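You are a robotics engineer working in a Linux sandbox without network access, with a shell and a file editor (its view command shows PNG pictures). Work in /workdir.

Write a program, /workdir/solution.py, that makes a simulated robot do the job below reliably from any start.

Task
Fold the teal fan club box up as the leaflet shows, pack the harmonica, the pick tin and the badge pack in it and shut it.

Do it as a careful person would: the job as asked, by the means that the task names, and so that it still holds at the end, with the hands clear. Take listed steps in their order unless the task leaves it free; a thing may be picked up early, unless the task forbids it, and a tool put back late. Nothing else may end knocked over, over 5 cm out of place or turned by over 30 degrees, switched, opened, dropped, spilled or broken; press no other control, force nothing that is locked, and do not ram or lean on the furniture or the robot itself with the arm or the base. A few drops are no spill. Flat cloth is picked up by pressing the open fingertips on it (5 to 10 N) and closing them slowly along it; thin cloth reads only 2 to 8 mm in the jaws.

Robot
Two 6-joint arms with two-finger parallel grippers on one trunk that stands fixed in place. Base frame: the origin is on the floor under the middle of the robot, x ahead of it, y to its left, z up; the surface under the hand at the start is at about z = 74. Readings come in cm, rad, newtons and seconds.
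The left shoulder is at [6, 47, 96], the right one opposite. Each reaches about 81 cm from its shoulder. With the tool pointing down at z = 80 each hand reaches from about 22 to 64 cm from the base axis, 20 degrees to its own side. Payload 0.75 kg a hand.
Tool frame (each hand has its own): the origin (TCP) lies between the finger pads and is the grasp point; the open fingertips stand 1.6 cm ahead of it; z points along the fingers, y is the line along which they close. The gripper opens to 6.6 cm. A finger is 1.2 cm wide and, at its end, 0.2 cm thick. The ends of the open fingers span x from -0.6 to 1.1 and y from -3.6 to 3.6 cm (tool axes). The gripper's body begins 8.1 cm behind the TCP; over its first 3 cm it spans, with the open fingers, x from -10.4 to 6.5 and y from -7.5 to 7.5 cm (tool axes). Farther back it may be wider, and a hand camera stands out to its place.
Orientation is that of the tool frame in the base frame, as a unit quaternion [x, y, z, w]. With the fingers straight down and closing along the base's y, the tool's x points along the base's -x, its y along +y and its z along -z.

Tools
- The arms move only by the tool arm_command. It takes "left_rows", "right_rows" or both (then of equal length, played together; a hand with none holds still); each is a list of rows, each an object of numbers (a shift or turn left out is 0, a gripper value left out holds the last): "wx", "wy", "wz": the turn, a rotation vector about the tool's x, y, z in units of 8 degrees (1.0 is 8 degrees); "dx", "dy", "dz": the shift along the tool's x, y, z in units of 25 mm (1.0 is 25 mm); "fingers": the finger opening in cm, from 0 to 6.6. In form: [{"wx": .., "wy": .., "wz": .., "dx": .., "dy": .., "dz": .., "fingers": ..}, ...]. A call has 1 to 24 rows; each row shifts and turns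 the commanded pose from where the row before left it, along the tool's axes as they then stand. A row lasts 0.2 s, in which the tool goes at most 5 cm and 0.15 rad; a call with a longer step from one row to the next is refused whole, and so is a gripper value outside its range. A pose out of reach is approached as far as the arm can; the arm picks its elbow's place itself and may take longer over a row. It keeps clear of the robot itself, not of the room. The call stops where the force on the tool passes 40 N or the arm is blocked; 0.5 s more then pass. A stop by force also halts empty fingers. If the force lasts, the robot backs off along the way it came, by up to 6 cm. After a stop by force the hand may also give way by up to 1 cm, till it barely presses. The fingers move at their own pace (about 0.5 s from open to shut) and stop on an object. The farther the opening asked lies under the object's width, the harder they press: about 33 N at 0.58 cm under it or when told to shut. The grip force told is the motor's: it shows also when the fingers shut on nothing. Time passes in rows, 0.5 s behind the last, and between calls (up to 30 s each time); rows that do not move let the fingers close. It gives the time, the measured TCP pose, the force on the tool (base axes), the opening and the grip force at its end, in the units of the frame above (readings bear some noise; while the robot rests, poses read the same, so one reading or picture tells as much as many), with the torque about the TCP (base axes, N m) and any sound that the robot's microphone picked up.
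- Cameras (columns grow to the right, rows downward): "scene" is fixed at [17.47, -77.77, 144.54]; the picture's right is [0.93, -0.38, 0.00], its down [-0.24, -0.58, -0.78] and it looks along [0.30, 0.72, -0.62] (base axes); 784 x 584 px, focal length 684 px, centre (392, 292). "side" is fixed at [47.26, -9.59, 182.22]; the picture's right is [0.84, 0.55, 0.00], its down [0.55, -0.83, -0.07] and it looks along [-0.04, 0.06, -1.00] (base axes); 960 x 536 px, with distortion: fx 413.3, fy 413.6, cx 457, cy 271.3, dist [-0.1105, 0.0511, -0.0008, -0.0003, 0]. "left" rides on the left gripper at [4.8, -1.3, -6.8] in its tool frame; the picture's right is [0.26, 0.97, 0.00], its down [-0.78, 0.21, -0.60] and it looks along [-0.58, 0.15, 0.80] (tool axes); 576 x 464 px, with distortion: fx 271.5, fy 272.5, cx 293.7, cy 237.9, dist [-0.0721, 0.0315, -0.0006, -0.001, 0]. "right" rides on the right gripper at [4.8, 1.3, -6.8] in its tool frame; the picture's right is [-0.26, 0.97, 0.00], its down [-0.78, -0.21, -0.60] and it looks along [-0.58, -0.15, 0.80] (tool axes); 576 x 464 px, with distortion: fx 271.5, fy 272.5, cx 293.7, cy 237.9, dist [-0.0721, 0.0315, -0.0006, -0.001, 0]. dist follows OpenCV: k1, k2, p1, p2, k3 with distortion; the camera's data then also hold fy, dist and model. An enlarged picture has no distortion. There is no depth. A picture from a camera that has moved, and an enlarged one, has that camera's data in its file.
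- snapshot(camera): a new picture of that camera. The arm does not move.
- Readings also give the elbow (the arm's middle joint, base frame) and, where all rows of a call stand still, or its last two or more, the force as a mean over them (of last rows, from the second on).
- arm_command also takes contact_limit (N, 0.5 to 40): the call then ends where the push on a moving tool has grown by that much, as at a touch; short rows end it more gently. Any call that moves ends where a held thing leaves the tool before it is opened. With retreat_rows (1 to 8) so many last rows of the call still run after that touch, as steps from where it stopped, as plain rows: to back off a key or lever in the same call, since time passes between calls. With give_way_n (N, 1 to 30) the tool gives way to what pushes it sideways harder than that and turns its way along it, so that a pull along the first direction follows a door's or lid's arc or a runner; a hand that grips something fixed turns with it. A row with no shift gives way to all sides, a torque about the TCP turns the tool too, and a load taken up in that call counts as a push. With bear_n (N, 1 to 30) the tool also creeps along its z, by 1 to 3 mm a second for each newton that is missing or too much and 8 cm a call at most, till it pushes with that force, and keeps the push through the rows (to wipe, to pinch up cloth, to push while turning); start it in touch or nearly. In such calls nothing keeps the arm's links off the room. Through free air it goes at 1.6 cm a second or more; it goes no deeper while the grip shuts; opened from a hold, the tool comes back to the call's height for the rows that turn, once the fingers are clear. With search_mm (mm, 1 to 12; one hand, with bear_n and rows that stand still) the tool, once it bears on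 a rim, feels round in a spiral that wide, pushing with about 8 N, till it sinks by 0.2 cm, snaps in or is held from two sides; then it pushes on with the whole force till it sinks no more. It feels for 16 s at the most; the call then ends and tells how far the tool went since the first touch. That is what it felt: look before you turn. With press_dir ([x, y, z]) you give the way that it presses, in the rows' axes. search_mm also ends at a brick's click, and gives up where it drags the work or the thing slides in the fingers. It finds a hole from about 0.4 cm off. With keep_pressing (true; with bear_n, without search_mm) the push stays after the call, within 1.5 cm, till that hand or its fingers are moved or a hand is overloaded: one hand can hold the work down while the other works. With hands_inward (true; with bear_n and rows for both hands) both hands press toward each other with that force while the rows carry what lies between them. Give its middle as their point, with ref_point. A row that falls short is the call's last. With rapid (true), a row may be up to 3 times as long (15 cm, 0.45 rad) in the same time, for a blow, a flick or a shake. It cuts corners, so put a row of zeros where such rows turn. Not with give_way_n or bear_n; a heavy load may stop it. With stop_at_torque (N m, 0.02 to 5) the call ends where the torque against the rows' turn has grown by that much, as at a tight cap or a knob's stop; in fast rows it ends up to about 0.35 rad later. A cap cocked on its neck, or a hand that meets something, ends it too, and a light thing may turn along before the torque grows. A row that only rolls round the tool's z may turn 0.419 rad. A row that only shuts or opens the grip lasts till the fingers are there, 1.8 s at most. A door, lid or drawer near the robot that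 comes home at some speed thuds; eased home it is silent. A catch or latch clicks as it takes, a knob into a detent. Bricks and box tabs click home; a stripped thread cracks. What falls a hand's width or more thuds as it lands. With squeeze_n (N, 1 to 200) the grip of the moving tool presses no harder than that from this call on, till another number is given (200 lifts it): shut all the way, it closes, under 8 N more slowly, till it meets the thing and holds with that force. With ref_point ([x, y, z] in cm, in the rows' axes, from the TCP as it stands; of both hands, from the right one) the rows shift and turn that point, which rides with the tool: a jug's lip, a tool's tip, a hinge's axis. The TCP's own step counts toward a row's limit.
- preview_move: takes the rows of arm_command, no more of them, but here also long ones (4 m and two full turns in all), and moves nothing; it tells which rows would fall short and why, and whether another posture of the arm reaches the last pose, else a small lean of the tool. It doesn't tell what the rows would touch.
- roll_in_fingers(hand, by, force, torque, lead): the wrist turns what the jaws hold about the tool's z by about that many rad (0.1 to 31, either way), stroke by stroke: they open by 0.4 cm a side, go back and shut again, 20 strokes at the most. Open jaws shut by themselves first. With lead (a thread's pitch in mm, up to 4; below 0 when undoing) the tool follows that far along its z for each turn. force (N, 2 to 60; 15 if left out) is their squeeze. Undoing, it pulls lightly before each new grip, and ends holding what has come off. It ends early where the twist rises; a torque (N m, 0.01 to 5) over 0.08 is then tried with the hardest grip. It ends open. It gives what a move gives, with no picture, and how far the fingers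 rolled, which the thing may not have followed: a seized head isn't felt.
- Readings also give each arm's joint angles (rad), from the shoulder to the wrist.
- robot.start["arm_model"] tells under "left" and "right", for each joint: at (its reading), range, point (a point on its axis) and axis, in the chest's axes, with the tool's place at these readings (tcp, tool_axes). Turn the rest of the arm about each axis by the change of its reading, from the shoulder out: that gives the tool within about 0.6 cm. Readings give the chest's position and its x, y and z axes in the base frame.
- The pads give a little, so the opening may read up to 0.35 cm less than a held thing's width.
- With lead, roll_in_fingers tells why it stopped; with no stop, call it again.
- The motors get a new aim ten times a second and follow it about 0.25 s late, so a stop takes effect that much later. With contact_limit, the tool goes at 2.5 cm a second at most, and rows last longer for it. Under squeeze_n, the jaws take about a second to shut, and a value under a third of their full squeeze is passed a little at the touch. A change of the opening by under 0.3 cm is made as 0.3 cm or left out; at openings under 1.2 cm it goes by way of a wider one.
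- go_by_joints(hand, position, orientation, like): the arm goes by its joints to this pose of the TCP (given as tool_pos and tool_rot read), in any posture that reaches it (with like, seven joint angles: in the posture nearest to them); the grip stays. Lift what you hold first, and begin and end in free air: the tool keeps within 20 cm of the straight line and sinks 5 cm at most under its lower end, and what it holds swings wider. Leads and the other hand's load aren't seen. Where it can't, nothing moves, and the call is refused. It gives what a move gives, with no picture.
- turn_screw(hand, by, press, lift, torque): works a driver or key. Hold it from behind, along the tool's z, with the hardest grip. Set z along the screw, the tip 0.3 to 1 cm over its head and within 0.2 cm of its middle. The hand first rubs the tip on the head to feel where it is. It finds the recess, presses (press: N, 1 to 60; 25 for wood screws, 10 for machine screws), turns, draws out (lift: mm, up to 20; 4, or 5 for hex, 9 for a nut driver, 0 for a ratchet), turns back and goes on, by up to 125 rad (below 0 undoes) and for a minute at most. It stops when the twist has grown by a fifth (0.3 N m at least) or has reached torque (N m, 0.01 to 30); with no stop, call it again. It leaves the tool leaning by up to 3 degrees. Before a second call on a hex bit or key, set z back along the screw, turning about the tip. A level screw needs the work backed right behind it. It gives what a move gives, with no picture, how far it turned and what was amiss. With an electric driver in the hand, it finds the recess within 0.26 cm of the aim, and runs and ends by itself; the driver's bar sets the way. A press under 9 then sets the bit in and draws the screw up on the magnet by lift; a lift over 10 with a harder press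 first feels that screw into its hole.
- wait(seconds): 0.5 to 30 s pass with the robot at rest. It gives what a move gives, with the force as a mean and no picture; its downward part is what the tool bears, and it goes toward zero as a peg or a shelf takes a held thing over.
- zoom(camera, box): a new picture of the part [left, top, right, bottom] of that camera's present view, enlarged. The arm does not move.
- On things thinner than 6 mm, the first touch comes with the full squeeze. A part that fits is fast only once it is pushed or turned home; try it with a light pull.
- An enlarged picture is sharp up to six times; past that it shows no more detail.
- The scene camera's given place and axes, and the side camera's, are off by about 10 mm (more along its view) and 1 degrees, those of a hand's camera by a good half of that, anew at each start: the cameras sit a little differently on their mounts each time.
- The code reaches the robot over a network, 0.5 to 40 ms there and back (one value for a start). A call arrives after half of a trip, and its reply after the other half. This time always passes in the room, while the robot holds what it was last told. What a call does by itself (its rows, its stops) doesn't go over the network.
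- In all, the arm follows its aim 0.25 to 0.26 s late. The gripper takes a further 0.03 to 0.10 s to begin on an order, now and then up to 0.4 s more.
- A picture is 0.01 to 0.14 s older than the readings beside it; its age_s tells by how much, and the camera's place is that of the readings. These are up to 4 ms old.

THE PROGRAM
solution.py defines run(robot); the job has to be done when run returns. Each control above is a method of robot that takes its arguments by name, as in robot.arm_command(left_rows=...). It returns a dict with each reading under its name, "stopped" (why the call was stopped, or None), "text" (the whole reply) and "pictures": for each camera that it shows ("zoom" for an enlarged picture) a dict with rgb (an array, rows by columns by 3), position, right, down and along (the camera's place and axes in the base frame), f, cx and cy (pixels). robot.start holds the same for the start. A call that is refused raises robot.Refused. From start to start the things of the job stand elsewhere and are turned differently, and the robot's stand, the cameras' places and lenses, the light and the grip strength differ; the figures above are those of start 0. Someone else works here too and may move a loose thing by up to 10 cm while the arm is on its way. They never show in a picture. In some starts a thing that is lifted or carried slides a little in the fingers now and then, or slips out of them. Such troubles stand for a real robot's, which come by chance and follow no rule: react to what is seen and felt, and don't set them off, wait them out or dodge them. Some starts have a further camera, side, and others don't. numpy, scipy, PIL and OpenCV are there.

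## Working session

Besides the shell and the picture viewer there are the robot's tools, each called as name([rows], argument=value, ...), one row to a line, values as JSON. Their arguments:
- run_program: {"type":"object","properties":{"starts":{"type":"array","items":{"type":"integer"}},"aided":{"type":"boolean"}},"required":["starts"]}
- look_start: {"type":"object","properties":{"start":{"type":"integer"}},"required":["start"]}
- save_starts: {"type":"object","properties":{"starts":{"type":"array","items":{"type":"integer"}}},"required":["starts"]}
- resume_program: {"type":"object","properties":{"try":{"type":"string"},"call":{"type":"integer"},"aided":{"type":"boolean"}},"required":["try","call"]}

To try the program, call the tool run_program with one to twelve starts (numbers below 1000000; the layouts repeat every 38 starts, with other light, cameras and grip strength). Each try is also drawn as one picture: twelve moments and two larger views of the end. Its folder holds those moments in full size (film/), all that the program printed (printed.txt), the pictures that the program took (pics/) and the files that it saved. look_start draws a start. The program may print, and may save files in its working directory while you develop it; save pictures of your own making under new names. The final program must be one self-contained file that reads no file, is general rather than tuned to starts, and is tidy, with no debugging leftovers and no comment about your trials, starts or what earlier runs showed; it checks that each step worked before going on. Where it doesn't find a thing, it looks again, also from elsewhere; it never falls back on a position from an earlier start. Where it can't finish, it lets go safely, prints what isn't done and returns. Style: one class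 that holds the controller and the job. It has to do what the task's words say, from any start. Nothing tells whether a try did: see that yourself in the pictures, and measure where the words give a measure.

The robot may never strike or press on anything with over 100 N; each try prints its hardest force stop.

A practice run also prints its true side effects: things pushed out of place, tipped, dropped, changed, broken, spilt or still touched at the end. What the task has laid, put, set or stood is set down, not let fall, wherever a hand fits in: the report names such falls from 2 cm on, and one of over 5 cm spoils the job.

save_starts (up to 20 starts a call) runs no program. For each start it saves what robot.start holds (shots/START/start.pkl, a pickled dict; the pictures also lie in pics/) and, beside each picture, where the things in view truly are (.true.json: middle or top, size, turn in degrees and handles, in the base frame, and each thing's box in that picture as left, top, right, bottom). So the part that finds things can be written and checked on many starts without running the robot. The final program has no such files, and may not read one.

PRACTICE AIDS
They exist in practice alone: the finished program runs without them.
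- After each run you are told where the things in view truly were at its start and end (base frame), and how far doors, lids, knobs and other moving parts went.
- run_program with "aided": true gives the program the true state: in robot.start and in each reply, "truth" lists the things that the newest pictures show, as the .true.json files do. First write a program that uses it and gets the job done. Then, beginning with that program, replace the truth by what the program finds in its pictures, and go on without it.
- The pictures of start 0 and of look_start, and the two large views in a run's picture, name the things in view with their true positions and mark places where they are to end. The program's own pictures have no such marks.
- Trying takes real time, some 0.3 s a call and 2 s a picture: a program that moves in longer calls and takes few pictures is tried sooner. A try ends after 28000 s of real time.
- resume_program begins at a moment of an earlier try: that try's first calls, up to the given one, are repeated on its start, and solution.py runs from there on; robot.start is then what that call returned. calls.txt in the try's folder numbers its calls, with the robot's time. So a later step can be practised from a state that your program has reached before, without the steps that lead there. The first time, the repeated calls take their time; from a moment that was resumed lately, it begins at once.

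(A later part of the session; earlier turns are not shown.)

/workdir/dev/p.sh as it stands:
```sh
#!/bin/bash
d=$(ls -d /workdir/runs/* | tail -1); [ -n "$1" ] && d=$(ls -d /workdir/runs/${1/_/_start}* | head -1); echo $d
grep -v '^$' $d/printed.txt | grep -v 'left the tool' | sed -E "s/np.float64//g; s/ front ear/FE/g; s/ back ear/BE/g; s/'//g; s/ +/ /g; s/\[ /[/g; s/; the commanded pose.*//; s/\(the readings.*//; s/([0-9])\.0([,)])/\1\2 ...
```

```bash
cd /workdir; cat dev/show.py | head -40; ls runs/071_start87/pics | grep png | awk -F_ '$1>=440 && $1<=515' | tr '\n' ' '; ls runs/071_start87/film runs/071_start87 | head -40; cat src/b_core.py | sed -n 1,260p
```

```text
import sys;sys.path.insert(0,'/workdir/dev')
from lib import *
# show.py RUN calls... [RUN calls...] : logged pictures (scene ones cropped round the box), suffix d draws the estimate
ims=[]
for a in sys.argv[1:]:
    if '_' in a: J,d=load(a if 'start' in a else a.replace('_','_start'));r=a;continue
    p=min(d['log'],key=lambda p:abs(p['call']-int(a.rstrip('dt'))))
    s=p.get('after',p['state']).copy()
    if a.endswith('t'):
        for k in CREASES:
            if k in p['truth']: s[3+CREASES.index(k)]=p['truth'][k]['now']
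    im=draw(J,p,s) if a[-1] in 'dt' else (255*(p['rgb'][...,::-1]/255.)**.7).astype('u1')
    if p['camera'] in('scene','side'):
        c=project(p,J.camera(p,p['state']),carry(J.box(p['state']),[[0,0,4]]))[0];h=100 if p['camera']=='scene' else 70
        im=cv2.warpAffine(im,np.array([[232/h,0,288-232/h*c[0]],[0,232/h,232-232/h*c[1]]]),(576,464),flags=cv2.INTER_CUBIC)
    im=cv2.resize(im,(576,464));cv2.putText(im,f"{r} {p['call']} {p['camera']} {p.get('n','')}",(4,16),0,.6,(0,255,255),1);ims.append(im)
n=2 if len(ims)<5 else 3
while len(ims)%n:ims.append(ims[0]*0)
W=np.vstack([np.hstack(ims[i:i+n]) for i in range(0,len(ims),n)])
cv2.imwrite('/tmp/a.png',W if n==2 else cv2.resize(W,None,fx=.8,fy=.8,interpolation=cv2.INTER_AREA))
442_left.png 448_right.png 458_right.png 460_right.png 470_right.png 480_right.png 485_left.png 513_right.png runs/071_start87:
calls.txt
ck_s1.pkl
ck_s2.pkl
ck_s3.pkl
ck_s4.pkl
ck_s5.pkl
ck_s6.pkl
ck_s7.pkl
ck_s8.pkl
ck_straight.pkl
film
film.png
log.pkl
pics
printed.txt
solution.py

runs/071_start87/film:
00_0s.png
01_49s.png
02_86s.png
03_142s.png
04_227s.png
05_325s.png
06_502s.png
07_655s.png
08_818s.png
09_861s.png
10_880s.png
11_914s.png

# Layout of the estimate: box (x, y, yaw), fold angles, joint and camera-mount errors of each
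# arm, errors of the fixed cameras, and the jitter of the newest picture.
BOX, FOLDS = slice(0, 3), slice(3, 17)
ERRORS = {"left": slice(17, 29), "right": slice(29, 41), "scene": slice(41, 47), "side": slice(47, 53)}
JITTER = slice(53, 59)
ARM_SPREAD = [0.015, 0.015, 0.015, 0.05, 0.05, 0.05] + [0.45] * 3 + [0.01] * 3
FIXED_SPREAD = [1.2, 1.2, 2.0, 0.018, 0.018, 0.018]
JITTER_SPREAD = np.array([0.04] * 3 + [0.002] * 3)
CREEP = 1.5  # how far a raised fold may have moved by itself since it was last seen
JOINTS = [0, 1, 3, 4, 5, 6]
STIFFNESS = np.array([60, 240, 260, 70, 300, 30])  # of the joints, N m per rad
# Silhouette of a finger in the tool frame (y from its inner tip), as straight pieces.
FINGER_LINES = np.array([[(1.32, 1.34, -0.9), (0.8, 0.2, 1.67)], [(0.55, 0.01, 1.67), (-0.17, 0.0, 1.67)],
                         [(-0.17, 0.0, 1.67), (-1.11, 0.26, -0.9)]])


class BoxPacker:
    def __init__(self, robot):
        self.robot = robot
        self.reading = robot.start
        self.arms = {}
        for hand in HANDS:
            model = robot.start["arm_model"][hand]
            self.arms[hand] = {
                "rest": np.array(model["at"])[JOINTS],
                "range": np.array(model["range"])[JOINTS],
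                "points": np.array(model["point"])[JOINTS] + robot.start["chest position"],
                "axes": np.array([unit(model["axis"][k]) for k in JOINTS]),
                "tool": frame(Rotation.from_matrix(np.transpose(model["tool_axes"])).as_matrix(),
                              np.add(model["tcp"], robot.start["chest position"]))}
        self.mount = {hand: inverse(self.read_pose(hand)) @ read_picture(robot.start["pictures"][hand])["pose"]
                      for hand in HANDS}
        self.command = {hand: self.read_pose(hand) for hand in HANDS}
        self.aim = {hand: self.read_joints(hand) for hand in HANDS}
        self.slack = {hand: np.zeros(6) for hand in HANDS}
        self.learnt = {hand: np.zeros((2, 6)) for hand in HANDS}
        self.fixed_cameras = [name for name in ("scene", "side") if name in robot.start["pictures"]]
        self.holding = dict.fromkeys(HANDS)
        self.wood = {name: wood_colour(read_picture(data)) for name, data in robot.start["pictures"].items()}
        self.gifts = {}  # where each was last seen
        self.fetched_at = None  # the left hand's pose as it took the gift that it carries
        self.ground = 0.0  # height of a fingertip that bears on the card
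        self.clicks = 0
        self.state = np.zeros(59)
        self.state[BOX] = 40, -12, 0
        self.cover = np.diag(np.square([3, 3, 4] + [0.3] * 14 + ARM_SPREAD * 2 + FIXED_SPREAD * 2 + [1] * 6))

    # ------------------------------------------------------------ kinematics

    def read_pose(self, hand):
        return frame(Rotation.from_quat(self.reading[hand + "_tool_rot"]).as_matrix(),
                     self.reading[hand + "_tool_pos"])

    def read_joints(self, hand):
        return np.array(self.reading[hand + "_joint angles"])[JOINTS]

    def forward(self, hand, joints):
        """Tool pose and Jacobian at these joint angles."""
        arm, chain, points, axes = self.arms[hand], np.eye(4), [], []
        for point, axis, angle in zip(arm["points"], arm["axes"], joints - arm["rest"]):
            points.append(carry(chain, point))
            axes.append(chain[:3, :3] @ axis)
            chain = chain @ about(point, turn(axis * angle))
        tool = chain @ arm["tool"]
        return tool, np.hstack([np.cross(axes, tool[:3, 3] - points), axes]).T

    def solve(self, hand, pose, seed):
        """Joint angles near seed that reach pose, or None."""
        joints = seed.copy()
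        for _ in range(30):
            tool, jacobian = self.forward(hand, joints)
            miss = np.r_[pose[:3, 3] - tool[:3, 3], rotvec(pose[:3, :3] @ tool[:3, :3].T)]
            if abs(miss[:3]).max() < 0.002 and abs(miss[3:]).max() < 1e-4:
                return joints
            step = np.linalg.lstsq(jacobian, miss, rcond=None)[0]
            joints += step * min(1, 0.4 / abs(step).max())
            joints[2] = max(joints[2], 0.2)
        return None

    def joint_errors(self, hand):
        return self.state[ERRORS[hand]][:6]

    def tool(self, hand):
        """Where the tool truly is."""
        joints = self.read_joints(hand)
        return (self.forward(hand, joints + self.joint_errors(hand))[0] @ inverse(self.forward(hand, joints)[0])
                @ self.read_pose(hand))

    def posture(self, hand, pose):
        """True joint angles for pose with the elbow up and the wrist unflipped, or None if out of range."""
        arm = self.arms[hand]
        wrist = carry(pose, [0, 0, -20]) - arm["points"][1]
        home = arm["points"][4] - arm["points"][1]
        swing = np.radians(wrap(np.degrees(np.arctan2(wrist[1], wrist[0]) - np.arctan2(home[1], home[0]))))
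        seed = np.array([arm["rest"][0] + swing * arm["axes"][0, 2], 0.6, 1.2, 0, 1.3, 0])
        start = self.forward(hand, seed)[0]
        seed[5] += np.radians(wrap(lean_and_spin(pose[:3, :3])[1] - lean_and_spin(start[:3, :3])[1])) \
            * np.sign(arm["axes"][5, 2])
        joints = self.solve(hand, pose, seed)
        if joints is None:
            return None
        joints[5] = np.radians(wrap(np.degrees(joints[5])))
        return joints if self.in_range(hand, joints, 0.12) and joints[2] > 0.4 else None

    def reaches(self, hand, pose):
        return (carry(pose, BODY)[:, ::2] > STAND).any(1).all() and self.posture(hand, pose) is not None

    def in_range(self, hand, joints, margin):
        low, high = self.arms[hand]["range"].T
        return ((joints - self.joint_errors(hand) > low + margin) & (joints - self.joint_errors(hand) < high - margin)).all()

    # ------------------------------------------------------------ motion

    def hear(self, reading):
        self.reading = reading
        self.clicks += sum(line.count("click") for line in reading["text"].splitlines() if line.startswith("heard"))

    def dwell(self, seconds=8):
        """A crease takes its set while it is held."""
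        self.hear(self.robot.wait(seconds=seconds))

    def play(self, rows, **options):
        """Send rows ({hand: list}) in calls of at most 24."""
        count = max(map(len, rows.values()))
        for first in range(0, count, 24):
            part = {hand + "_rows": (some + [{"dx": 0}] * (count - len(some)))[first:first + 24]
                    for hand, some in rows.items()}
            self.hear(self.robot.arm_command(**part, **options))
            if self.reading["stopped"]:
                self.after_stop()
                return False
            for shift, angle in re.findall(r"short by ([\d.]+) cm and ([\d.]+) rad", self.reading["text"]):
                if float(shift) > 1 or float(angle) > 0.12:
                    raise Hitch("a pose was out of reach")
        return True

    def after_stop(self):
        """A stop makes both arms hold where they are: take note, and let a hand that pins the box bear on again."""
        holding, self.holding, why = self.holding, dict.fromkeys(HANDS), self.reading["stopped"]
        for hand in HANDS:
            self.aim[hand], self.slack[hand] = self.read_joints(hand), np.zeros(6)
            self.command[hand] = self.forward(hand, self.aim[hand] + self.softness(hand, self.aim[hand]).mean(0))[0]
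        for hand, hold in holding.items():
            if hold:
                self.pin(hand, *hold)
        self.reading["stopped"] = why

    def rows_to(self, hand, joints):
        """Rows that take the commanded pose to these read joint angles."""
        goal, rows = self.forward(hand, joints)[0], []
        whole = inverse(self.command[hand]) @ goal
        count = int(max(np.linalg.norm(whole[:3, 3]) / 4.9, np.linalg.norm(rotvec(whole[:3, :3])) / 0.148)) + 1
        for left in range(count, 0, -1):
            rest = inverse(self.command[hand]) @ goal
            shift, spin = rest[:3, 3] / left, rotvec(rest[:3, :3]) / left
            rows.append(dict(zip(("dx", "dy", "dz", "wx", "wy", "wz"), map(float, np.r_[shift / 2.5, np.degrees(spin) / 8]))))
            self.command[hand] = self.command[hand] @ twist(np.r_[shift, spin])
        return rows

    def stretch(self, hand, point, lean, spin, seed):
        """True joint angles near seed for a pose; out of reach, the tool leans out, the more so in free air."""
        away = unit((point - self.arms[hand]["points"][0])[:2])
        for extra in range(0, 31 if point[2] > TABLE + 9 else 5):
            joints = self.solve(hand, frame(attitude(lean + extra * away, spin), point), seed)
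            if joints is not None and self.in_range(hand, joints, 0.03):
                return joints
        raise Hitch(f"the {hand} hand cannot reach {np.round(point, 1)}")

    def trace(self, hand, poses, pace):
        """True joint angles, one set a row, along straight lines through poses."""
        joints = self.aim[hand] + self.joint_errors(hand)
        last, track = self.forward(hand, joints)[0], []
        for pose in poses:
            (lean_a, spin_a), (lean_b, spin_b) = lean_and_spin(last[:3, :3]), lean_and_spin(pose[:3, :3])
            spin = wrap(spin_b - spin_a)
            limit = self.arms[hand]["range"][5, 1]
            end = self.posture(hand, pose)
            if end is not None and abs(end[5] - joints[5] - np.radians(spin) * np.sign(self.arms[hand]["axes"][5, 2])) > limit:
                spin -= 360 * np.sign(spin)
            swing = np.radians(np.hypot(np.linalg.norm(lean_b - lean_a), spin))
            count = int(max(np.linalg.norm(pose[:3, 3] - last[:3, 3]) / pace, swing / min(0.13, 0.08 * pace))) + 1
            for share in np.arange(1, count + 1) / count:
                joints = self.stretch(hand, last[:3, 3] + share * (pose[:3, 3] - last[:3, 3]),
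                                      lean_a + share * (lean_b - lean_a), spin_a + share * spin, joints)
                track.append(joints)
            last = pose
        return track

    def softness(self, hand, joints):
        """The lead that each joint needs over its aim while it turns down, and while it turns up."""
        wrist = carry(self.forward(hand, joints)[0], [0, 0, -14]) - self.arms[hand]["points"][1]
        load = np.hypot(*wrist[:2]) / 50
        sag = np.radians([0, -1.0 * load, -0.45, 0, -0.05, 0])
        drag = np.radians([0.16, 0.35 + 0.45 * load, 0.36, 0.12, 0.18, 0.15])
        return np.array([sag - drag, sag + drag]) + self.learnt[hand]

    def rows_at(self, hand, joints, force=np.zeros(3)):
        """Rows to these read joint angles, led for friction and for a force (N, base axes) to be exerted."""
        self.aim[hand] = joints
        low, high = self.softness(hand, joints)
        lead = (low + high + self.slack[hand] * (high - low)) / 2
        lead += self.forward(hand, joints)[1][:3].T @ force / 100 / STIFFNESS
        return self.rows_to(hand, joints + lead)

    def rows_for(self, hand, poses, pace=3.0, fingers=None, force=np.zeros(3), firm=False):
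        """Rows through true poses.  If firm, the shoulder's friction is never counted on to help with the force."""
        rows = []
        for joints in self.trace(hand, poses, pace):
            joints = joints - self.joint_errors(hand)
            self.slack[hand] = np.clip(self.slack[hand] + (joints - self.aim[hand]) / np.radians(0.12), -1, 1)
            if firm:
                self.slack[hand][1] = 1
            rows += self.rows_at(hand, joints, force)
        if fingers is not None:
            rows[0]["fingers"] = float(fingers)
        return rows

    def move(self, hand, poses, pace=3.0, fingers=None, rest=0, press=0, push=(0, 0), firm=False, may_stop=False,
             **options):
        """Go through poses, bearing down with press newtons and along u, v with push."""
        self.holding[hand] = None
        for _ in range(5):
            rows = self.rows_for(hand, poses, pace, fingers, self.box()[:3, :3] @ [*push, -press], firm)
            if self.play({hand: rows + [{"dx": 0}] * rest}, **options):
                return True
            if "left the tool" not in self.reading["stopped"] or self.fetched_at is not None:
                break
            gaps = [np.linalg.norm((pose - self.tool(hand))[:3] * (10, 10, 10, 1)) for pose in poses]
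            poses = poses[int(np.argmin(gaps)):]
        if not may_stop:
            raise Hitch(f"the {hand} hand was stopped")
        return False

    def pin(self, hand, pose, press):
        if not self.move(hand, [pose], 0.5, rest=1, press=press, may_stop=True):
            press *= 0.7
            self.move(hand, [pose], 0.5, rest=1, press=press)
        self.holding[hand] = pose, press

    def lag(self, hand):
        """From the TCP to its aim, in base axes."""
        return self.forward(hand, self.aim[hand])[0][:3, 3] - self.read_pose(hand)[:3, 3]

    def settle(self, hand, tolerance=0.1):
        """In free air, work off what friction has left between the tool and its aim."""
        for _ in range(4):
            if np.linalg.norm(self.lag(hand)) < tolerance:
                break
            miss = self.aim[hand] - self.read_joints(hand)
            self.learnt[hand] += 0.8 * miss * [self.slack[hand] == -1, self.slack[hand] == 1]
            self.learnt[hand] = np.clip(self.learnt[hand], -0.02, 0.02)
            self.slack[hand] = np.where(abs(miss) > 0.001, np.sign(miss), self.slack[hand])
            self.play({hand: self.rows_at(hand, self.aim[hand]) + [{"dx": 0}]})

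    def synchronise(self, hand):
        """In free air, make the robot's commanded pose a known one."""
        self.aim[hand], self.slack[hand] = self.read_joints(hand), np.zeros(6)
        self.learnt[hand] = np.zeros((2, 6))
        pose = self.forward(hand, self.aim[hand] + self.softness(hand, self.aim[hand]).mean(0))[0]
```

```bash
cd /workdir; python3 dev/show.py 071_87 477 488 490 491; sed -n 260,330p src/b_core.py
```

```text
        pose = self.forward(hand, self.aim[hand] + self.softness(hand, self.aim[hand]).mean(0))[0]
        self.hear(self.robot.go_by_joints(hand=hand, position=pose[:3, 3].tolist(),
                                          orientation=Rotation.from_matrix(pose[:3, :3]).as_quat().tolist()))
        self.command[hand] = pose

    def grip(self, hand, opening, rows=3, **options):
        self.play({hand: [{"fingers": float(opening)}] * rows}, **options)

    def width(self, hand):
        return self.reading[hand + "_grip_width"]

    def load(self, hand):
        """The downward push that the motors tell, their friction included."""
        return self.reading[hand + "_ft_force"][2]

    def squeeze(self, hand):
        return self.reading[hand + "_grasp_force"]

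    # ------------------------------------------------------------ the estimate

    def box(self, state=None):
        x, y, yaw = (self.state if state is None else state)[BOX]
        return frame(rot(Z, yaw), (x, y, TABLE + HALF))

    def fold(self, name):
        return self.state[3 + CREASES.index(name)]

    def frames(self, state=None):
        state = self.state if state is None else state
        return panel_frames(self.box(state), state[FOLDS])

    def forget(self, index, spread, value=None):
        """Widen one entry of the estimate, after something may have moved it."""
        self.cover[index, index] += spread ** 2
        if value is not None:
            self.state[index] = value

    def expect(self, name, angle, spread):
        k = 3 + CREASES.index(name)
        self.cover[k], self.cover[:, k] = 0, 0
        self.forget(k, spread, angle)

    def doubt(self, name):
        k = 3 + CREASES.index(name)
        return np.sqrt(self.cover[k, k])

    def loosen_box(self, shift, yaw):
        for index, spread in enumerate((shift, shift, yaw)):
            self.forget(index, spread)

    def camera(self, picture, state=None):
        """Where the camera of this picture truly was."""
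        state = self.state if state is None else state
        name, pose = picture["camera"], picture["pose"]
        errors = state[ERRORS[name]]
        if name in HANDS:
            joints = picture["joints"]
            pose = self.forward(name, joints + errors[:6])[0] @ inverse(self.forward(name, joints)[0]) @ pose
        return pose @ twist(errors[-6:])

    def label(self, name, data):
        picture = dict(read_picture(data), camera=name)
        if name in HANDS:
            picture["joints"] = self.read_joints(name)
        return picture

    def snap(self, name):
        return self.label(name, self.robot.snapshot(camera=name)["pictures"][name])

    def slopes(self, picture, state, points, normals, panels):
        """Derivatives, by the state, of where points on the panels fall along the pixel normals."""
```

View /tmp/a.png

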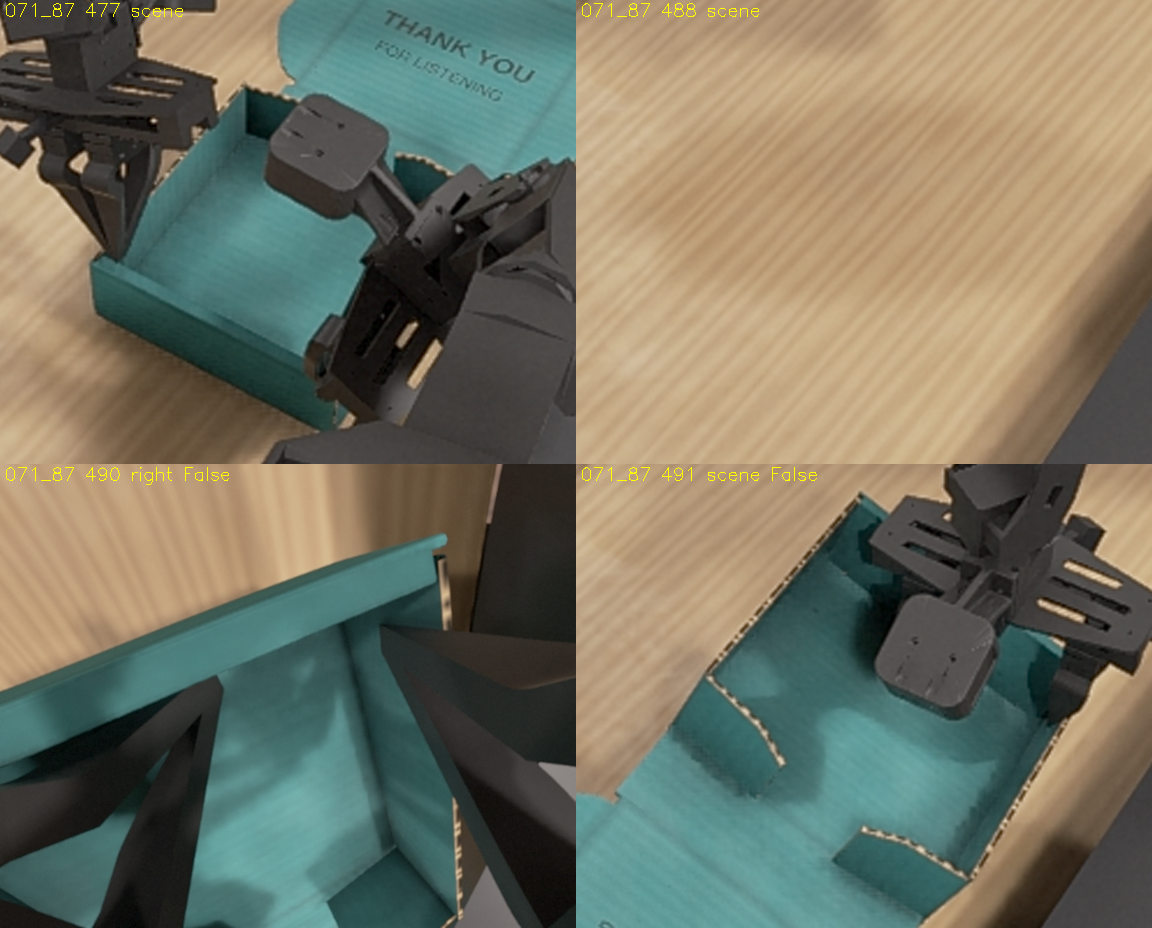

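```bash
cd /workdir; for s in 76 78 79 83 90; do echo "=== $s"; W=210 dev/p.sh 071_$s | sed -n '/^## 15/,$p' | cut -c1-230 | head -44; done
```

```text
=== 76
## 15 shut the lid
 lid seen 921 (35.5,-10.1,0,0) aim [-0.07 -20.47 23.3 ] is [-0.05 -20.48 23.25] F [-5 -2 -1.] w 6.6 0.0
 est [35.4 -9.7 1.2] {top: (92,1),inner: (88,2)}
 ridge 929 (35.5,-10.1,0,0) aim [0 8.3 5.3] is [-0.12 8.42 5.12] F [-6 8 22.] w 0.0 1.8
 lid 40 937 (35.5,-10.2,0,0) {back: 90.5,lid: 40.5,nearBE: 90,farBE: 90.0} aim [-0 -3.19 12.16] is [0.16 -3.21 12.08] F [-3 -2 3.] w 6.6 0.1
 lid 67 940 (35.6,-9.9,0,0) {lid: 65.5} aim [-0 -0.46 8.72] is [0.12 -0.66 8.82] F [-4 -4 2.] w 6.6 0.1
INJECTED no tuck
 lid 81 943 (35.6,-9.9,0,0) {lid: 80.2} aim [-0 0.2 6.61] is [0.1 0.04 6.69] F [-3 -4 3.] w 6.6 0.1
 press 0 945 (35.6,-9.8,0,0) {lid: 87,flap: 25.1,harmonica: (35.1,-15,75.2,180,0),pick tin: (32.4,-8,75.2,-89,0),badge pack: (38.9,-7.9,75.3,-90,0)} aim [-0 0.34 5.28] is [-0.03 0.41 5.71] F [-5 -8 10.] w 6.6 0
 shut 951 (35.6,-9.7,0,0) {lid: 53.2,flap: 42.4,nearBE: 86.5,farBE: 86.8} aim [-0.02 0.51 25.7 ] is [0.09 0.31 25.84] F [1 1 -3.] w 6.6 0.1
 shut? True lid 89.2 4.0 out 1.359 953 (35.6,-9.7,0,0) {back: 51.8} aim [-6.23 -0.39 27.32] is [-6.19 -0.44 27.28] F [-4 -6 -3.] w 6.6 0.1
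shut the lid: the lid does not stay shut
 hitch 953 (35.6,-9.7,0,0) aim [-6.23 -0.39 27.32] is [-6.19 -0.44 27.28] F [-4 -6 -3.] w 6.6 0.1
 recovered 963 (35.6,-9.7,0,0) aim [0.06 -2 22.28] is [0.14 -2.16 22.18] F [2 1 1.] w 6.6 0.1
 est [35.6 -9.2 0.9] {top: (92,1),inner: (88,2)}
 lid seen 965 (35.6,-9.7,0,0) aim [0.05 -11.7 26.85] is [-0.17 -11.69 26.72] F [5 4 1.] w 6.6 0.0
 est [35.6 -9.1 1 ] {top: (92,1),inner: (88,2),back: (48,1),lid: (58,1)}
 ridge 975 (35.6,-9.7,0,0) aim [0 8.3 5.3] is [-0.28 8.51 4.98] F [-1 5 21.] w 0.0 18.6
 STOPPED call 980 stopped in row 5 (right hand): the force on the tool passed its limit at 43 N 
shut the lid: the right hand was stopped
 hitch 982 (37.1,-9.2,74.3,2,1) {back: 66.2,lid: 58.7,near wing: 90.2,farBE: 96.9,harmonica: (36.8,-14.3,75.5,-178,1),pick tin: (33.9,-7.5,75.4,-87,1),badge pack: (40.3,-7.1,75.4,-88,1)} aim [1.56 -1.83 17.38] 
 NOTE call 983 left hand out of reach,approached as far as the arm can: row 1 (row 1: the arm cant take that pose from this posture; short by 0.0 cm and 0.07 rad)
 recovered 998 (36.6,-7.7,4,0) {back: 52.3,lid: 53.5,farBE: 86.8,far wing: 88.5,harmonica: (36.5,-12.9,75.2,-176,0),pick tin: (33.3,-6.1,75.2,-85,0),badge pack: (39.8,-5.5,75.3,-86,0)} aim [0.09 -1.93 26.49] is
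 est [36.9 -7.2 5.2] {top: (92,1),inner: (88,2),back: (48,2),lid: (60,2),flap: (4,2),near: (86,1),far: (94,1),far wing: (92,1)}
 lid seen 1000 (36.6,-7.7,4,0) aim [0.2 -11.47 27.89] is [0.42 -11.75 27.94] F [6 3 1.] w 6.6 0.0
 est [36.7 -7.2 5.1] {top: (92,1),inner: (88,2),flap: (4,2),far: (93,1)}
 ridge 1007 (36.6,-7.7,4,0) aim [0 8.3 5.3] is [-0.04 8.22 5.09] F [-6 8 23.] w 0.0 16.6
 STOPPED call 1013 stopped in row 3 (right hand): the force on the tool passed its limit at 46 N 
shut the lid: the right hand was stopped
 hitch 1015 (37.9,-7.2,7,0) {back: 66,lid: 58.8,near wing: 88.2,farBE: 102.5,harmonica: (38.1,-12.3,75.4,-173,0),pick tin: (34.6,-5.8,75.3,-81,0),badge pack: (41,-4.8,75.3,-82,0)} aim [1.53 -2.55 16.85] is [1.5
 NOTE call 1016 left hand out of reach,approached as far as the arm can: row 1 (row 1: the arm cant take that pose from this posture; short by 0.0 cm and 0.052 rad)
 recovered 1031 (37.6,-5.8,9,0) {back: 52.2,lid: 53.5,farBE: 86.6,harmonica: (38,-11,75.2,-171,0),pick tin: (34.2,-4.6,75.2,-79,0),badge pack: (40.6,-3.4,75.3,-80,0)} aim [0.04 -2 28.39] is [0.12 -1.85 28.39] F
 est [37.9 -5 10.4] {front: (92,1),top: (92,1),inner: (88,2),back: (76,1),lid: (106,1),near: (84,1),nearFE: (85,1),far: (95,1),far wing: (92,1)}
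 lid seen 1041 (37.6,-5.8,9,0) {back: 40.6,lid: 44,flap: 52.2} aim [-2.02 -1.77 11.6 ] is [-2.16 -1.85 11.51] F [5 3 -3.] w 6.6 0.1
 est [37.9 -5.1 10.4] {top: (92,1),inner: (88,2),back: (71,2),lid: (103,2),flap: (40,2),near: (83,1),nearFE: (84,1),far: (96,1),far wing: (92,1)}
 press 0 1045 (37.6,-5.8,9,0) {lid: 41.8} aim [-0 0.34 5.28] is [-0.48 0.85 5.13] F [0 1 2.] w 6.6 0.1
 shut 1049 (37.6,-5.8,9,0) {lid: 38.6,flap: 48.2} aim [-0.57 0.82 24.97] is [-0.66 0.97 24.96] F [0 0 -2.] w 6.6 0.0
 shut? True lid 90.7 3.8 out 1.285 1051 (37.6,-5.8,9,0) {nearBE: 85.0} aim [-6.93 -1.58 27.32] is [-6.99 -1.41 27.42] F [-0 -0 -3.] w 6.6 0.0
shut the lid: the lid does not stay shut
 hitch 1051 (37.6,-5.8,9,0) aim [-6.93 -1.58 27.32] is [-6.99 -1.41 27.42] F [-0 -0 -3.] w 6.6 0.0
 recovered 1068 (36.2,-5.4,17,0) {back: 32.3,flap: 55.7,farBE: 85.1,harmonica: (37.3,-10.5,75.2,-164,0),pick tin: (32.8,-4.6,75.2,-73,0),badge pack: (39,-2.7,75.3,-74,0)} aim [1.94 -4.79 21.7 ] is [1.9 -4.75 21
 est [39.9 -15.8 17.6] {top: (92,1),inner: (88,2),back: (85,2),lid: (20,2),flap: (3,2),nearFE: (81,1),far: (94,1)}
shut the lid: the box is not as expected
 hitch 1074 (36.2,-5.4,17,0) aim [-0 -5.1 29.51] is [-0.14 -4.98 29.58] F [-7 -2 -3.] w 6.6 0.0
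=== 78
## 15 shut the lid
 lid seen 823 (34.3,-10.6,-2,0) aim [0.1 -20.51 23.25] is [0.14 -20.55 23.11] F [-3 -3 -1.] w 6.6 0.1
 est [35.1 -10.4 -1.5] {top: (93,1),inner: (88,2)}
 ridge 831 (34.3,-10.6,-2,0) aim [-0 8.3 5.3] is [-0.03 8.36 5.17] F [-5 7 20.] w 0.0 17.0
 lid 40 839 (34.4,-10.7,-2,0) {back: 90.5,lid: 40.7,nearBE: 90,farBE: 90.0} aim [-0 -3.19 12.16] is [0.17 -3.19 12.25] F [-2 -2 3.] w 6.6 0.1
 lid 67 842 (34.4,-10.6,-2,0) {lid: 67.3} aim [-0 -0.46 8.72] is [0.17 -0.59 8.64] F [-3 -5 1.] w 6.6 0.0
INJECTED no tuck
 lid 81 845 (34.4,-10.5,-2,0) {lid: 81.1} aim [-0 0.2 6.61] is [0.13 0.09 6.62] F [-4 -5 3.] w 6.6 0.1
shut the lid: injected
 hitch 845 (34.4,-10.5,-2,0) aim [-0 0.2 6.61] is [0.13 0.09 6.62] F [-4 -5 3.] w 6.6 0.1
 recovered 862 (34.4,-10.5,-2,0) {back: 50.6,lid: 47.5,nearBE: 86.2,farBE: 86.2} aim [-63.71 19.07 24.45] is [-63.72 19.01 24.37] F [1 1 2.] w 6.6 0.0
 est [91.3 -57.6 -6 ] {top: (93,2),inner: (88,2),back: (80,18),lid: (48,18),flap: (57,18)}
 lid seen 862 (34.4,-10.5,-2,0) aim [-63.71 19.07 24.45] is [-63.72 19.01 24.37] F [1 1 2.] w 6.6 0.0
 est [91.3 -57.6 -6 ] {top: (93,2),inner: (88,2),back: (80,6),lid: (48,6),flap: (57,18)}
shut the lid: the left hand cannot reach [59.6 -4.1 93.2]
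 hitch 862 (34.4,-10.5,-2,0) aim [-63.71 19.07 24.45] is [-63.72 19.01 24.37] F [1 1 2.] w 6.6 0.0
 recovered 871 (34.4,-10.5,-2,0) aim [-64.4 16.73 24.44] is [-64.46 16.66 24.35] F [-2 -1 -1.] w 6.6 0.1
 est [91.5 -57.1 -7.6] {top: (93,1),inner: (88,2),back: (80,18),lid: (48,18),flap: (57,18)}
 lid seen 871 (34.4,-10.5,-2,0) aim [-64.4 16.73 24.44] is [-64.46 16.66 24.35] F [-2 -1 -1.] w 6.6 0.1
 est [91.5 -57.1 -7.6] {top: (93,1),inner: (88,2),back: (80,6),lid: (48,6),flap: (57,18)}
shut the lid: the left hand cannot reach [59.9 -3.9 93.2]
 hitch 871 (34.4,-10.5,-2,0) aim [-64.4 16.73 24.44] is [-64.46 16.66 24.35] F [-2 -1 -1.] w 6.6 0.1
 recovered 880 (34.4,-10.5,-2,0) aim [-65.77 9.26 24.44] is [-65.77 9.2 24.42] F [-1 -1 -1.] w 6.6 0.2
 est [92 -55.1 -12.3] {top: (93,1),inner: (88,2),back: (80,18),lid: (48,18),flap: (57,18)}
 lid seen 880 (34.4,-10.5,-2,0) aim [-65.77 9.26 24.44] is [-65.77 9.2 24.42] F [-1 -1 -1.] w 6.6 0.2
 est [92 -55.1 -12.3] {top: (93,1),inner: (88,2),back: (80,6),lid: (48,6),flap: (57,18)}
shut the lid: the left hand cannot reach [60.7 -3 93.3]
 hitch 880 (34.4,-10.5,-2,0) aim [-65.77 9.26 24.44] is [-65.77 9.2 24.42] F [-1 -1 -1.] w 6.6 0.2
 recovered 889 (34.4,-10.5,-2,0) aim [-64.63 16.33 24.47] is [-64.65 16.27 24.36] F [-2 -0 -3.] w 6.6 0.0
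 est [91.6 -57 -7.8] {top: (93,1),inner: (88,2),back: (80,18),lid: (48,18),flap: (57,18)}
 lid seen 889 (34.4,-10.5,-2,0) aim [-64.63 16.33 24.47] is [-64.65 16.27 24.36] F [-2 -0 -3.] w 6.6 0.0
 est [91.6 -57 -7.8] {top: (93,1),inner: (88,2),back: (80,6),lid: (48,6),flap: (57,18)}
shut the lid: the left hand cannot reach [60 -3.8 93.3]
 hitch 889 (34.4,-10.5,-2,0) aim [-64.63 16.33 24.47] is [-64.65 16.27 24.36] F [-2 -0 -3.] w 6.6 0.0
Not done
=== 79
## 15 shut the lid
 lid seen 873 (35.2,-10.8,-1,0) aim [0.14 -21.21 21.55] is [0.13 -21.25 21.39] F [-4 -2 -1.] w 6.6 0.1
 est [36.1 -10.4 -1.1]
 ridge 880 (35.2,-10.8,-1,0) aim [-0 8.3 5.3] is [-0.07 8.38 5.16] F [-5 7 22.] w 0.0 21.0
 lid 40 888 (35.3,-10.9,-1,0) {back: 90.5,lid: 40.2,farBE: 90.0} aim [-0 -3.19 12.16] is [0.15 -3.16 12.25] F [-1 -2 4.] w 6.6 0.1
 lid 67 891 (35.3,-10.7,-1,0) {lid: 66.8} aim [-0 -0.46 8.72] is [0.12 -0.61 8.61] F [-3 -4 3.] w 6.6 0.0
INJECTED no tuck
 lid 81 894 (35.3,-10.7,-1,0) {lid: 81.0} aim [-0 0.2 6.61] is [0.11 0.06 6.52] F [-3 -5 2.] w 6.6 0.0
 press 0 896 (35.3,-10.5,-2,0) {inner: 88.2,lid: 86.7,flap: 29.7,pick tin: (32.1,-8.8,75.2,-88,0),badge pack: (38.8,-8.9,75.3,-91,0)} aim [-0 0.34 5.28] is [0.11 0.47 5.69] F [-3 -5 9.] w 6.6 0.2
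 shut 902 (35.3,-10.4,-2,0) {lid: 52.9,flap: 47.4,nearBE: 86.8,farBE: 86.8,harmonica: (34.5,-15.8,75.2,-1,0)} aim [0.12 0.53 25.67] is [0.03 0.58 25.79] F [-1 1 -4.] w 6.6 0.0
 shut? True lid 89.1 4.0 out 1.391 904 (35.3,-10.4,-2,0) {back: 51.7} aim [-6.7 -0.76 27.32] is [-6.56 -0.85 27.13] F [-5 -6 -4.] w 6.6 0.1
shut the lid: the lid does not stay shut
 hitch 904 (35.3,-10.4,-2,0) aim [-6.7 -0.76 27.32] is [-6.56 -0.85 27.13] F [-5 -6 -4.] w 6.6 0.1
 recovered 914 (35.3,-10.4,-2,0) aim [0.05 -1.98 22.28] is [0.05 -1.95 22.12] F [1 1 3.] w 6.6 0.1
 est [36.2 -9.8 -1.5]
 lid seen 916 (35.3,-10.4,-2,0) aim [0.11 -11.73 26.46] is [0.19 -11.78 26.53] F [5 5 2.] w 6.6 0.0
 est [36.1 -9.9 -1.5]
 ridge 923 (35.3,-10.4,-2,0) aim [-0 8.3 5.3] is [-0.26 8.57 5.06] F [-5 7 24.] w 0.0 21.1
 STOPPED call 928 stopped in row 5 (right hand): the force on the tool passed its limit at 40 N 
shut the lid: the right hand was stopped
 hitch 930 (36.6,-10.2,74.4,0,2) {back: 63.8,lid: 60,farBE: 95.6,harmonica: (35.9,-15.5,75.7,1,2),pick tin: (33.3,-8.5,75.5,-86,2),badge pack: (40,-8.3,75.5,-89,2)} aim [1.34 -2 17.76] is [1.48 -2.23 17.66] F [
 recovered 948 (36.5,-9.7,-1,0) {lid: 55.2,flap: 52.1,farBE: 86.8,harmonica: (35.8,-15.2,75.2,0,0),pick tin: (33.3,-7.9,75.2,-87,0),badge pack: (40,-8,75.3,-90,0)} aim [-0 6.02 11.6 ] is [-0.02 6.03 11.51] F [1
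 est [37.7 -9.2 -0.7] {back: (80,1),lid: (100,2),flap: (57,2),near: (85,1),far: (95,1)}
 lid seen 958 (36.5,-9.8,-1,0) {lid: 45,flap: 53.8} aim [-2.01 -1.47 11.6 ] is [-2.02 -1.5 11.54] F [4 5 -2.] w 6.6 0.1
 est [37.7 -9.3 -0.8] {back: (89,2),lid: (85,2),near: (84,1),far: (95,1)}
 press 0 962 (36.5,-9.8,-1,0) {back: 39.2,lid: 41.0} aim [-0 0.34 5.28] is [-0.25 0.65 5.41] F [0 1 2.] w 6.6 0.0
 shut 966 (36.5,-9.8,-1,0) {lid: 38.3,flap: 50.8,nearBE: 85.3} aim [-0.36 0.58 25.22] is [-0.47 0.43 25.22] F [-0 0 -3.] w 6.6 0.0
 shut? True lid 92.3 3.2 out 1.311 968 (36.5,-9.8,-1,0) aim [-6.41 -0.13 27.32] is [-6.45 -0.14 27.24] F [-4 -7 -2.] w 6.6 0.0
shut the lid: the lid does not stay shut
 hitch 968 (36.5,-9.8,-1,0) aim [-6.41 -0.13 27.32] is [-6.45 -0.14 27.24] F [-4 -7 -2.] w 6.6 0.0
 recovered 980 (36.5,-9.8,-1,0) {farBE: 85.3} aim [0.35 -0.8 26.07] is [0.43 -0.94 26.11] F [1 -0 -3.] w 6.6 0.0
 est [37.5 -22.3 -1 ] {back: (83,1),lid: (29,1),flap: (14,0),near: (86,1),far: (94,1)}
shut the lid: the box is not as expected
 hitch 993 (36.5,-9.8,-1,0) aim [1.41 -4.71 28.13] is [1.35 -4.78 28.01] F [-5 -2 -3.] w 6.6 0.0
 recovered 1003 (36.5,-9.8,-1,0) aim [-0.07 -2.18 28.14] is [0.01 -2.23 27.97] F [-4 -2 -2.] w 6.6 0.0
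 est [37.2 -20.2 -1.2] {front: (95,1),back: (54,2),lid: (58,2),flap: (15,0),far: (93,1)}
shut the lid: the box is not as expected
 hitch 1014 (36.5,-9.8,-1,0) aim [-2 -8.5 27.21] is [-1.97 -8.47 27.23] F [4 2 2.] w 6.6 0.1
Not done
=== 83
## 15 shut the lid
 lid seen 864 (34.6,-10.4,-1,0) aim [0.06 -20.69 22.82] is [0.16 -20.71 22.73] F [-5 -2 -3.] w 6.59 0.1
 est [35.2 -10.1 -0.1] {top: (93,1)}
 ridge 873 (34.6,-10.4,-1,0) aim [-0 8.3 5.3] is [-0.21 8.42 5.19] F [-4 6 24.] w 0.0 16.7
 lid 40 881 (34.7,-10.5,-1,0) {back: 90.5,lid: 39.4,nearBE: 90,farBE: 90.0} aim [-0 -3.19 12.16] is [0.05 -3.37 12.15] F [-3 -4 3.] w 6.59 0.1
 lid 67 884 (34.7,-10.4,-1,0) {lid: 66.3} aim [-0 -0.46 8.72] is [0.11 -0.57 8.61] F [-4 -5 2.] w 6.59 0.1
INJECTED no tuck
 lid 81 887 (34.7,-10.4,-1,0) {lid: 79.9} aim [-0 0.2 6.61] is [0.12 0.08 6.64] F [-4 -5 2.] w 6.59 0.0
 press 0 889 (34.7,-10.3,-1,0) {lid: 86.4,flap: 33.9} aim [-0 0.34 5.28] is [0.04 0.53 5.68] F [-4 -5 8.] w 6.58 0.0
 shut 895 (34.8,-10.1,-1,0) {lid: 52.5,flap: 46.8,nearBE: 86.6,farBE: 86.6,harmonica: (34.2,-15,75.2,-1,0),pick tin: (31.6,-8.3,75.2,-90,0),badge pack: (38.2,-8.3,75.3,-90,0)} aim [0.07 0.61 25.63] is [-0.02 0.
 shut? True lid 89.1 4.0 out 1.328 897 (34.8,-10.1,-1,0) {back: 51.4} aim [-6.06 -0.54 27.32] is [-6.01 -0.54 27.27] F [-4 -5 -2.] w 6.59 0.0
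shut the lid: the lid does not stay shut
 hitch 897 (34.8,-10.1,-1,0) aim [-6.06 -0.54 27.32] is [-6.01 -0.54 27.27] F [-4 -5 -2.] w 6.59 0.0
 recovered 909 (34.8,-10.1,-1,0) aim [0.01 -6.76 21.7 ] is [0.14 -6.78 21.76] F [6 7 1.] w 6.59 0.1
 est [35.5 -9.7 -0.2] {top: (93,1),back: (22,2),lid: (83,2),flap: (63,2)}
 lid seen 919 (34.8,-10.1,-1,0) aim [-1.38 -12.29 23.23] is [-1.25 -12.2 23.39] F [6 5 1.] w 6.59 0.0
 est [34.8 -8.5 -0.1] {back: (31,2),lid: (73,2),flap: (63,2)}
 ridge 927 (34.8,-10.2,-1,0) aim [-0 8.3 5.3] is [-0.26 8.54 5.13] F [-5 8 24.] w 0.0 15.4
 STOPPED call 933 stopped in row 4 (right hand): the force on the tool passed its limit at 45 N 
shut the lid: the right hand was stopped
 hitch 935 (35.6,-10,74.3,1,1) {back: 67.1,lid: 58.3,near wing: 90.4,farBE: 99,far wing: 90.7,harmonica: (35.2,-14.9,75.5,0,1),pick tin: (32.4,-8.2,75.4,-89,1),badge pack: (39,-8.1,75.4,-89,1)} aim [0.95 -1.72 
 NOTE call 936 left hand out of reach,approached as far as the arm can: row 1 (row 1: the arm cant take that pose from this posture; short by 0.0 cm and 0.07 rad)
 recovered 951 (35.4,-8.6,2,0) {back: 52.1,lid: 53,farBE: 86.6,harmonica: (35.2,-13.6,75.2,2,0),pick tin: (32.2,-7,75.2,-87,0),badge pack: (38.8,-6.7,75.3,-87,0)} aim [0.12 -1.98 24.12] is [0.21 -1.95 24.01] F 
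 est [36.2 -8.1 2.7] {top: (92,1),far: (92,1)}
 lid seen 953 (35.4,-8.6,2,0) aim [0.12 -11.7 26.45] is [0.11 -11.78 26.59] F [6 5 1.] w 6.59 0.1
 est [36.1 -8 2.7] {top: (92,1),back: (49,1),lid: (57,1)}
 ridge 961 (35.4,-8.6,2,0) aim [0 8.3 5.3] is [-0.22 8.64 4.98] F [-5 7 22.] w 0.0 17.0
 STOPPED call 966 stopped in row 5 (right hand): the force on the tool passed its limit at 42 N 
shut the lid: the right hand was stopped
 hitch 968 (36.7,-8.3,74.5,4,2) {back: 66,lid: 58.9,far wing: 89.1,harmonica: (36.6,-13.2,75.8,4,2),pick tin: (33.4,-6.7,75.5,-85,2),badge pack: (40,-6.2,75.6,-85,2)} aim [1.28 -1.54 17.57] is [1.46 -1.95 17.4 
 NOTE call 969 left hand out of reach,approached as far as the arm can: row 1 (row 1: the arm cant take that pose from this posture; short by 0.0 cm and 0.07 rad)
 recovered 986 (36.6,-7.9,3,0) {back: 52.2,lid: 53,near wing: 88.7,harmonica: (36.4,-12.9,75.2,2,0),pick tin: (33.4,-6,75.2,-87,0),badge pack: (40,-5.8,75.3,-87,0)} aim [0.05 -1.46 25.49] is [0.16 -1.52 25.51] 
 est [37.8 -10.4 3.1] {front: (92,1),top: (92,1),back: (61,1),flap: (41,1),near: (85,1),far: (95,1)}
 lid seen 1004 (36.6,-7.9,3,0) aim [-8.97 -21.38 24.43] is [-8.96 -21.43 24.45] F [0 1 -0.] w 6.59 0.1
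 est [37.6 -10.2 3.1] {front: (93,2),top: (92,2),back: (61,6),lid: (53,6),flap: (41,2),far: (94,2)}
 ridge 1012 (36.6,-7.9,3,0) aim [0 8.3 5.3] is [-0.26 8.45 5.17] F [-4 8 24.] w 0.0 16.0
 STOPPED call 1017 stopped in row 5 (right hand): the force on the tool passed its limit at 44 N 
shut the lid: the right hand was stopped
 hitch 1019 (38.8,-7,7,0) {lid: 69.6,farBE: 106.5,harmonica: (39,-12,75.2,7,0),pick tin: (35.4,-5.4,75.2,-83,0),badge pack: (41.9,-4.7,75.3,-82,0)} aim [2.57 -4.6 17.84] is [2.58 -4.69 17.82] F [6 3 2.] w 6.57 
 NOTE call 1020 left hand out of reach,approached as far as the arm can: row 1 (row 1: the arm cant take that pose from this posture; short by 0.0 cm and 0.087 rad)
 recovered 1035 (38.7,-6.9,7,0) {lid: 53.1,farBE: 86.6} aim [-0.01 -2.01 25.87] is [-0.02 -1.99 25.85] F [7 7 2.] w 6.59 0.0
 est [39.2 -6.5 7.2] {top: (92,1),back: (61,2),lid: (47,2),flap: (-6,3)}
 lid seen 1037 (38.7,-6.9,7,0) aim [0.01 -10.6 28.69] is [0.08 -10.73 28.69] F [6 4 0.] w 6.59 0.1
 est [39.2 -6.4 7.3] {top: (92,1),back: (49,1),lid: (57,1),flap: (-9,1)}
=== 90
## 15 shut the lid
 lid seen 797 (35.2,-10,0,0) aim [-0.05 -20.8 22.58] is [-0.03 -20.75 22.49] F [-2 -0 -0.] w 6.59 0.1
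 est [35.4 -10.1 0.1] {top: (93,1),inner: (88,2)}
 ridge 803 (35.2,-10,0,0) aim [-0 8.3 5.3] is [-0 8.37 5.21] F [-4 7 21.] w 0.0 3.5
 lid 40 811 (35.2,-10,-1,0) {back: 90.5,lid: 39.7,farBE: 90.0} aim [-0 -3.19 12.16] is [0.16 -3.26 12.19] F [-3 -3 2.] w 6.59 0.1
 lid 67 814 (35.2,-10,-1,0) {lid: 66.3} aim [-0 -0.46 8.72] is [0.2 -0.6 8.78] F [-3 -5 2.] w 6.59 0.0
INJECTED no tuck
 lid 81 817 (35.2,-10,-1,0) {lid: 80.4} aim [-0 0.2 6.61] is [0.16 0.09 6.68] F [-3 -4 2.] w 6.59 0.1
shut the lid: injected
 hitch 817 (35.2,-10,-1,0) aim [-0 0.2 6.61] is [0.16 0.09 6.68] F [-3 -4 2.] w 6.59 0.1
 recovered 833 (35.2,-10,-1,0) {back: 49.2,lid: 46.8,nearBE: 86.2,farBE: 86.2} aim [0.02 -2.04 22.59] is [0.06 -2.05 22.7 ] F [2 2 1.] w 6.59 0.2
 est [35.5 -10 -0.2] {top: (93,1),inner: (88,2)}
 lid seen 835 (35.2,-10,-1,0) aim [-0.02 -13.15 26.64] is [0.06 -13.2 26.48] F [5 5 1.] w 6.59 0.1
 est [35.5 -10 -0.1] {top: (93,1),inner: (88,2),back: (45,1),lid: (51,1)}
 ridge 841 (35.2,-10,-1,0) aim [-0 8.3 5.3] is [-0.01 8.25 5.19] F [-1 5 22.] w 0.0 8.7
 lid 40 849 (35.8,-9.9,0,0) {back: 81.9,lid: 60.9,nearBE: 94.2,near wing: 91.8,farBE: 97.8,far wing: 92.9,harmonica: (35.2,-14.8,75.2,-178,0),pick tin: (32.5,-8.3,75.2,-86,0),badge pack: (39,-7.9,75.3,-89,0)} a
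 lid 67 852 (35.9,-9.7,0,0) {back: 86,lid: 72.5,nearBE: 89.4,near wing: 89.7,far: 91.4,far wing: 90.6} aim [-0 -0.46 8.72] is [0.13 -0.42 8.62] F [-4 -4 0.] w 6.59 0.0
 tucked 854 (36,-9.8,-1,0) {flap: 96.8,pick tin: (32.8,-8.1,75.2,-88,0),badge pack: (39.4,-7.9,75.3,-90,0)} aim [0 6.65 6.86] is [0.18 7.38 6.12] F [-4 7 -2.] w 0.0 8.9
 lid 80 856 (36,-10.5,-2,0) {lid: 84.5,flap: 91.5,harmonica: (35.2,-15.3,75.2,180,0),pick tin: (32.8,-8.7,75.2,-89,0),badge pack: (39.4,-8.6,75.3,-91,0)} aim [-0 0.17 6.75] is [0.25 0.04 6.75] F [-3 -5 3.] w 6.
 lid 81 859 (36,-10.5,-2,0) aim [-0 0.2 6.61] is [0.27 0.12 6.63] F [-2 -4 3.] w 6.59 0.0
 press 0 861 (36,-10.4,-2,0) {back: 87.5,lid: 92.6,flap: 87.0} aim [-0 0.34 5.28] is [-0.14 0.82 5.42] F [-0 -1 4.] w 6.59 0.1
 shut 867 (36,-10.4,-2,0) aim [-0.17 0.81 25.29] is [-0.21 0.67 25.32] F [1 1 -3.] w 6.59 0.1
 shut? True lid 87.6 3.9 out 1.000 869 (36,-10.4,-2,0) aim [-7.23 0.34 27.32] is [-7.15 0.31 27.19] F [-4 -6 -3.] w 6.59 0.1
== checkpoint s16 call 869 t 1434.2
 end 874 (36,-10.4,-2,0) {farBE: 89.5} aim [-6.2 -21.51 24.42] is [-6.29 -21.52 24.35] F [0 1 -1.] w 6.59 0.1
FINAL {front: 89,top: 87,inner: 92,back: 88,lid: 93,flap: 87,near: 90,nearFE: 90,nearBE: 90,near wing: 89,far: 91,farFE: 90,farBE: 90,far wing: 90}
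```

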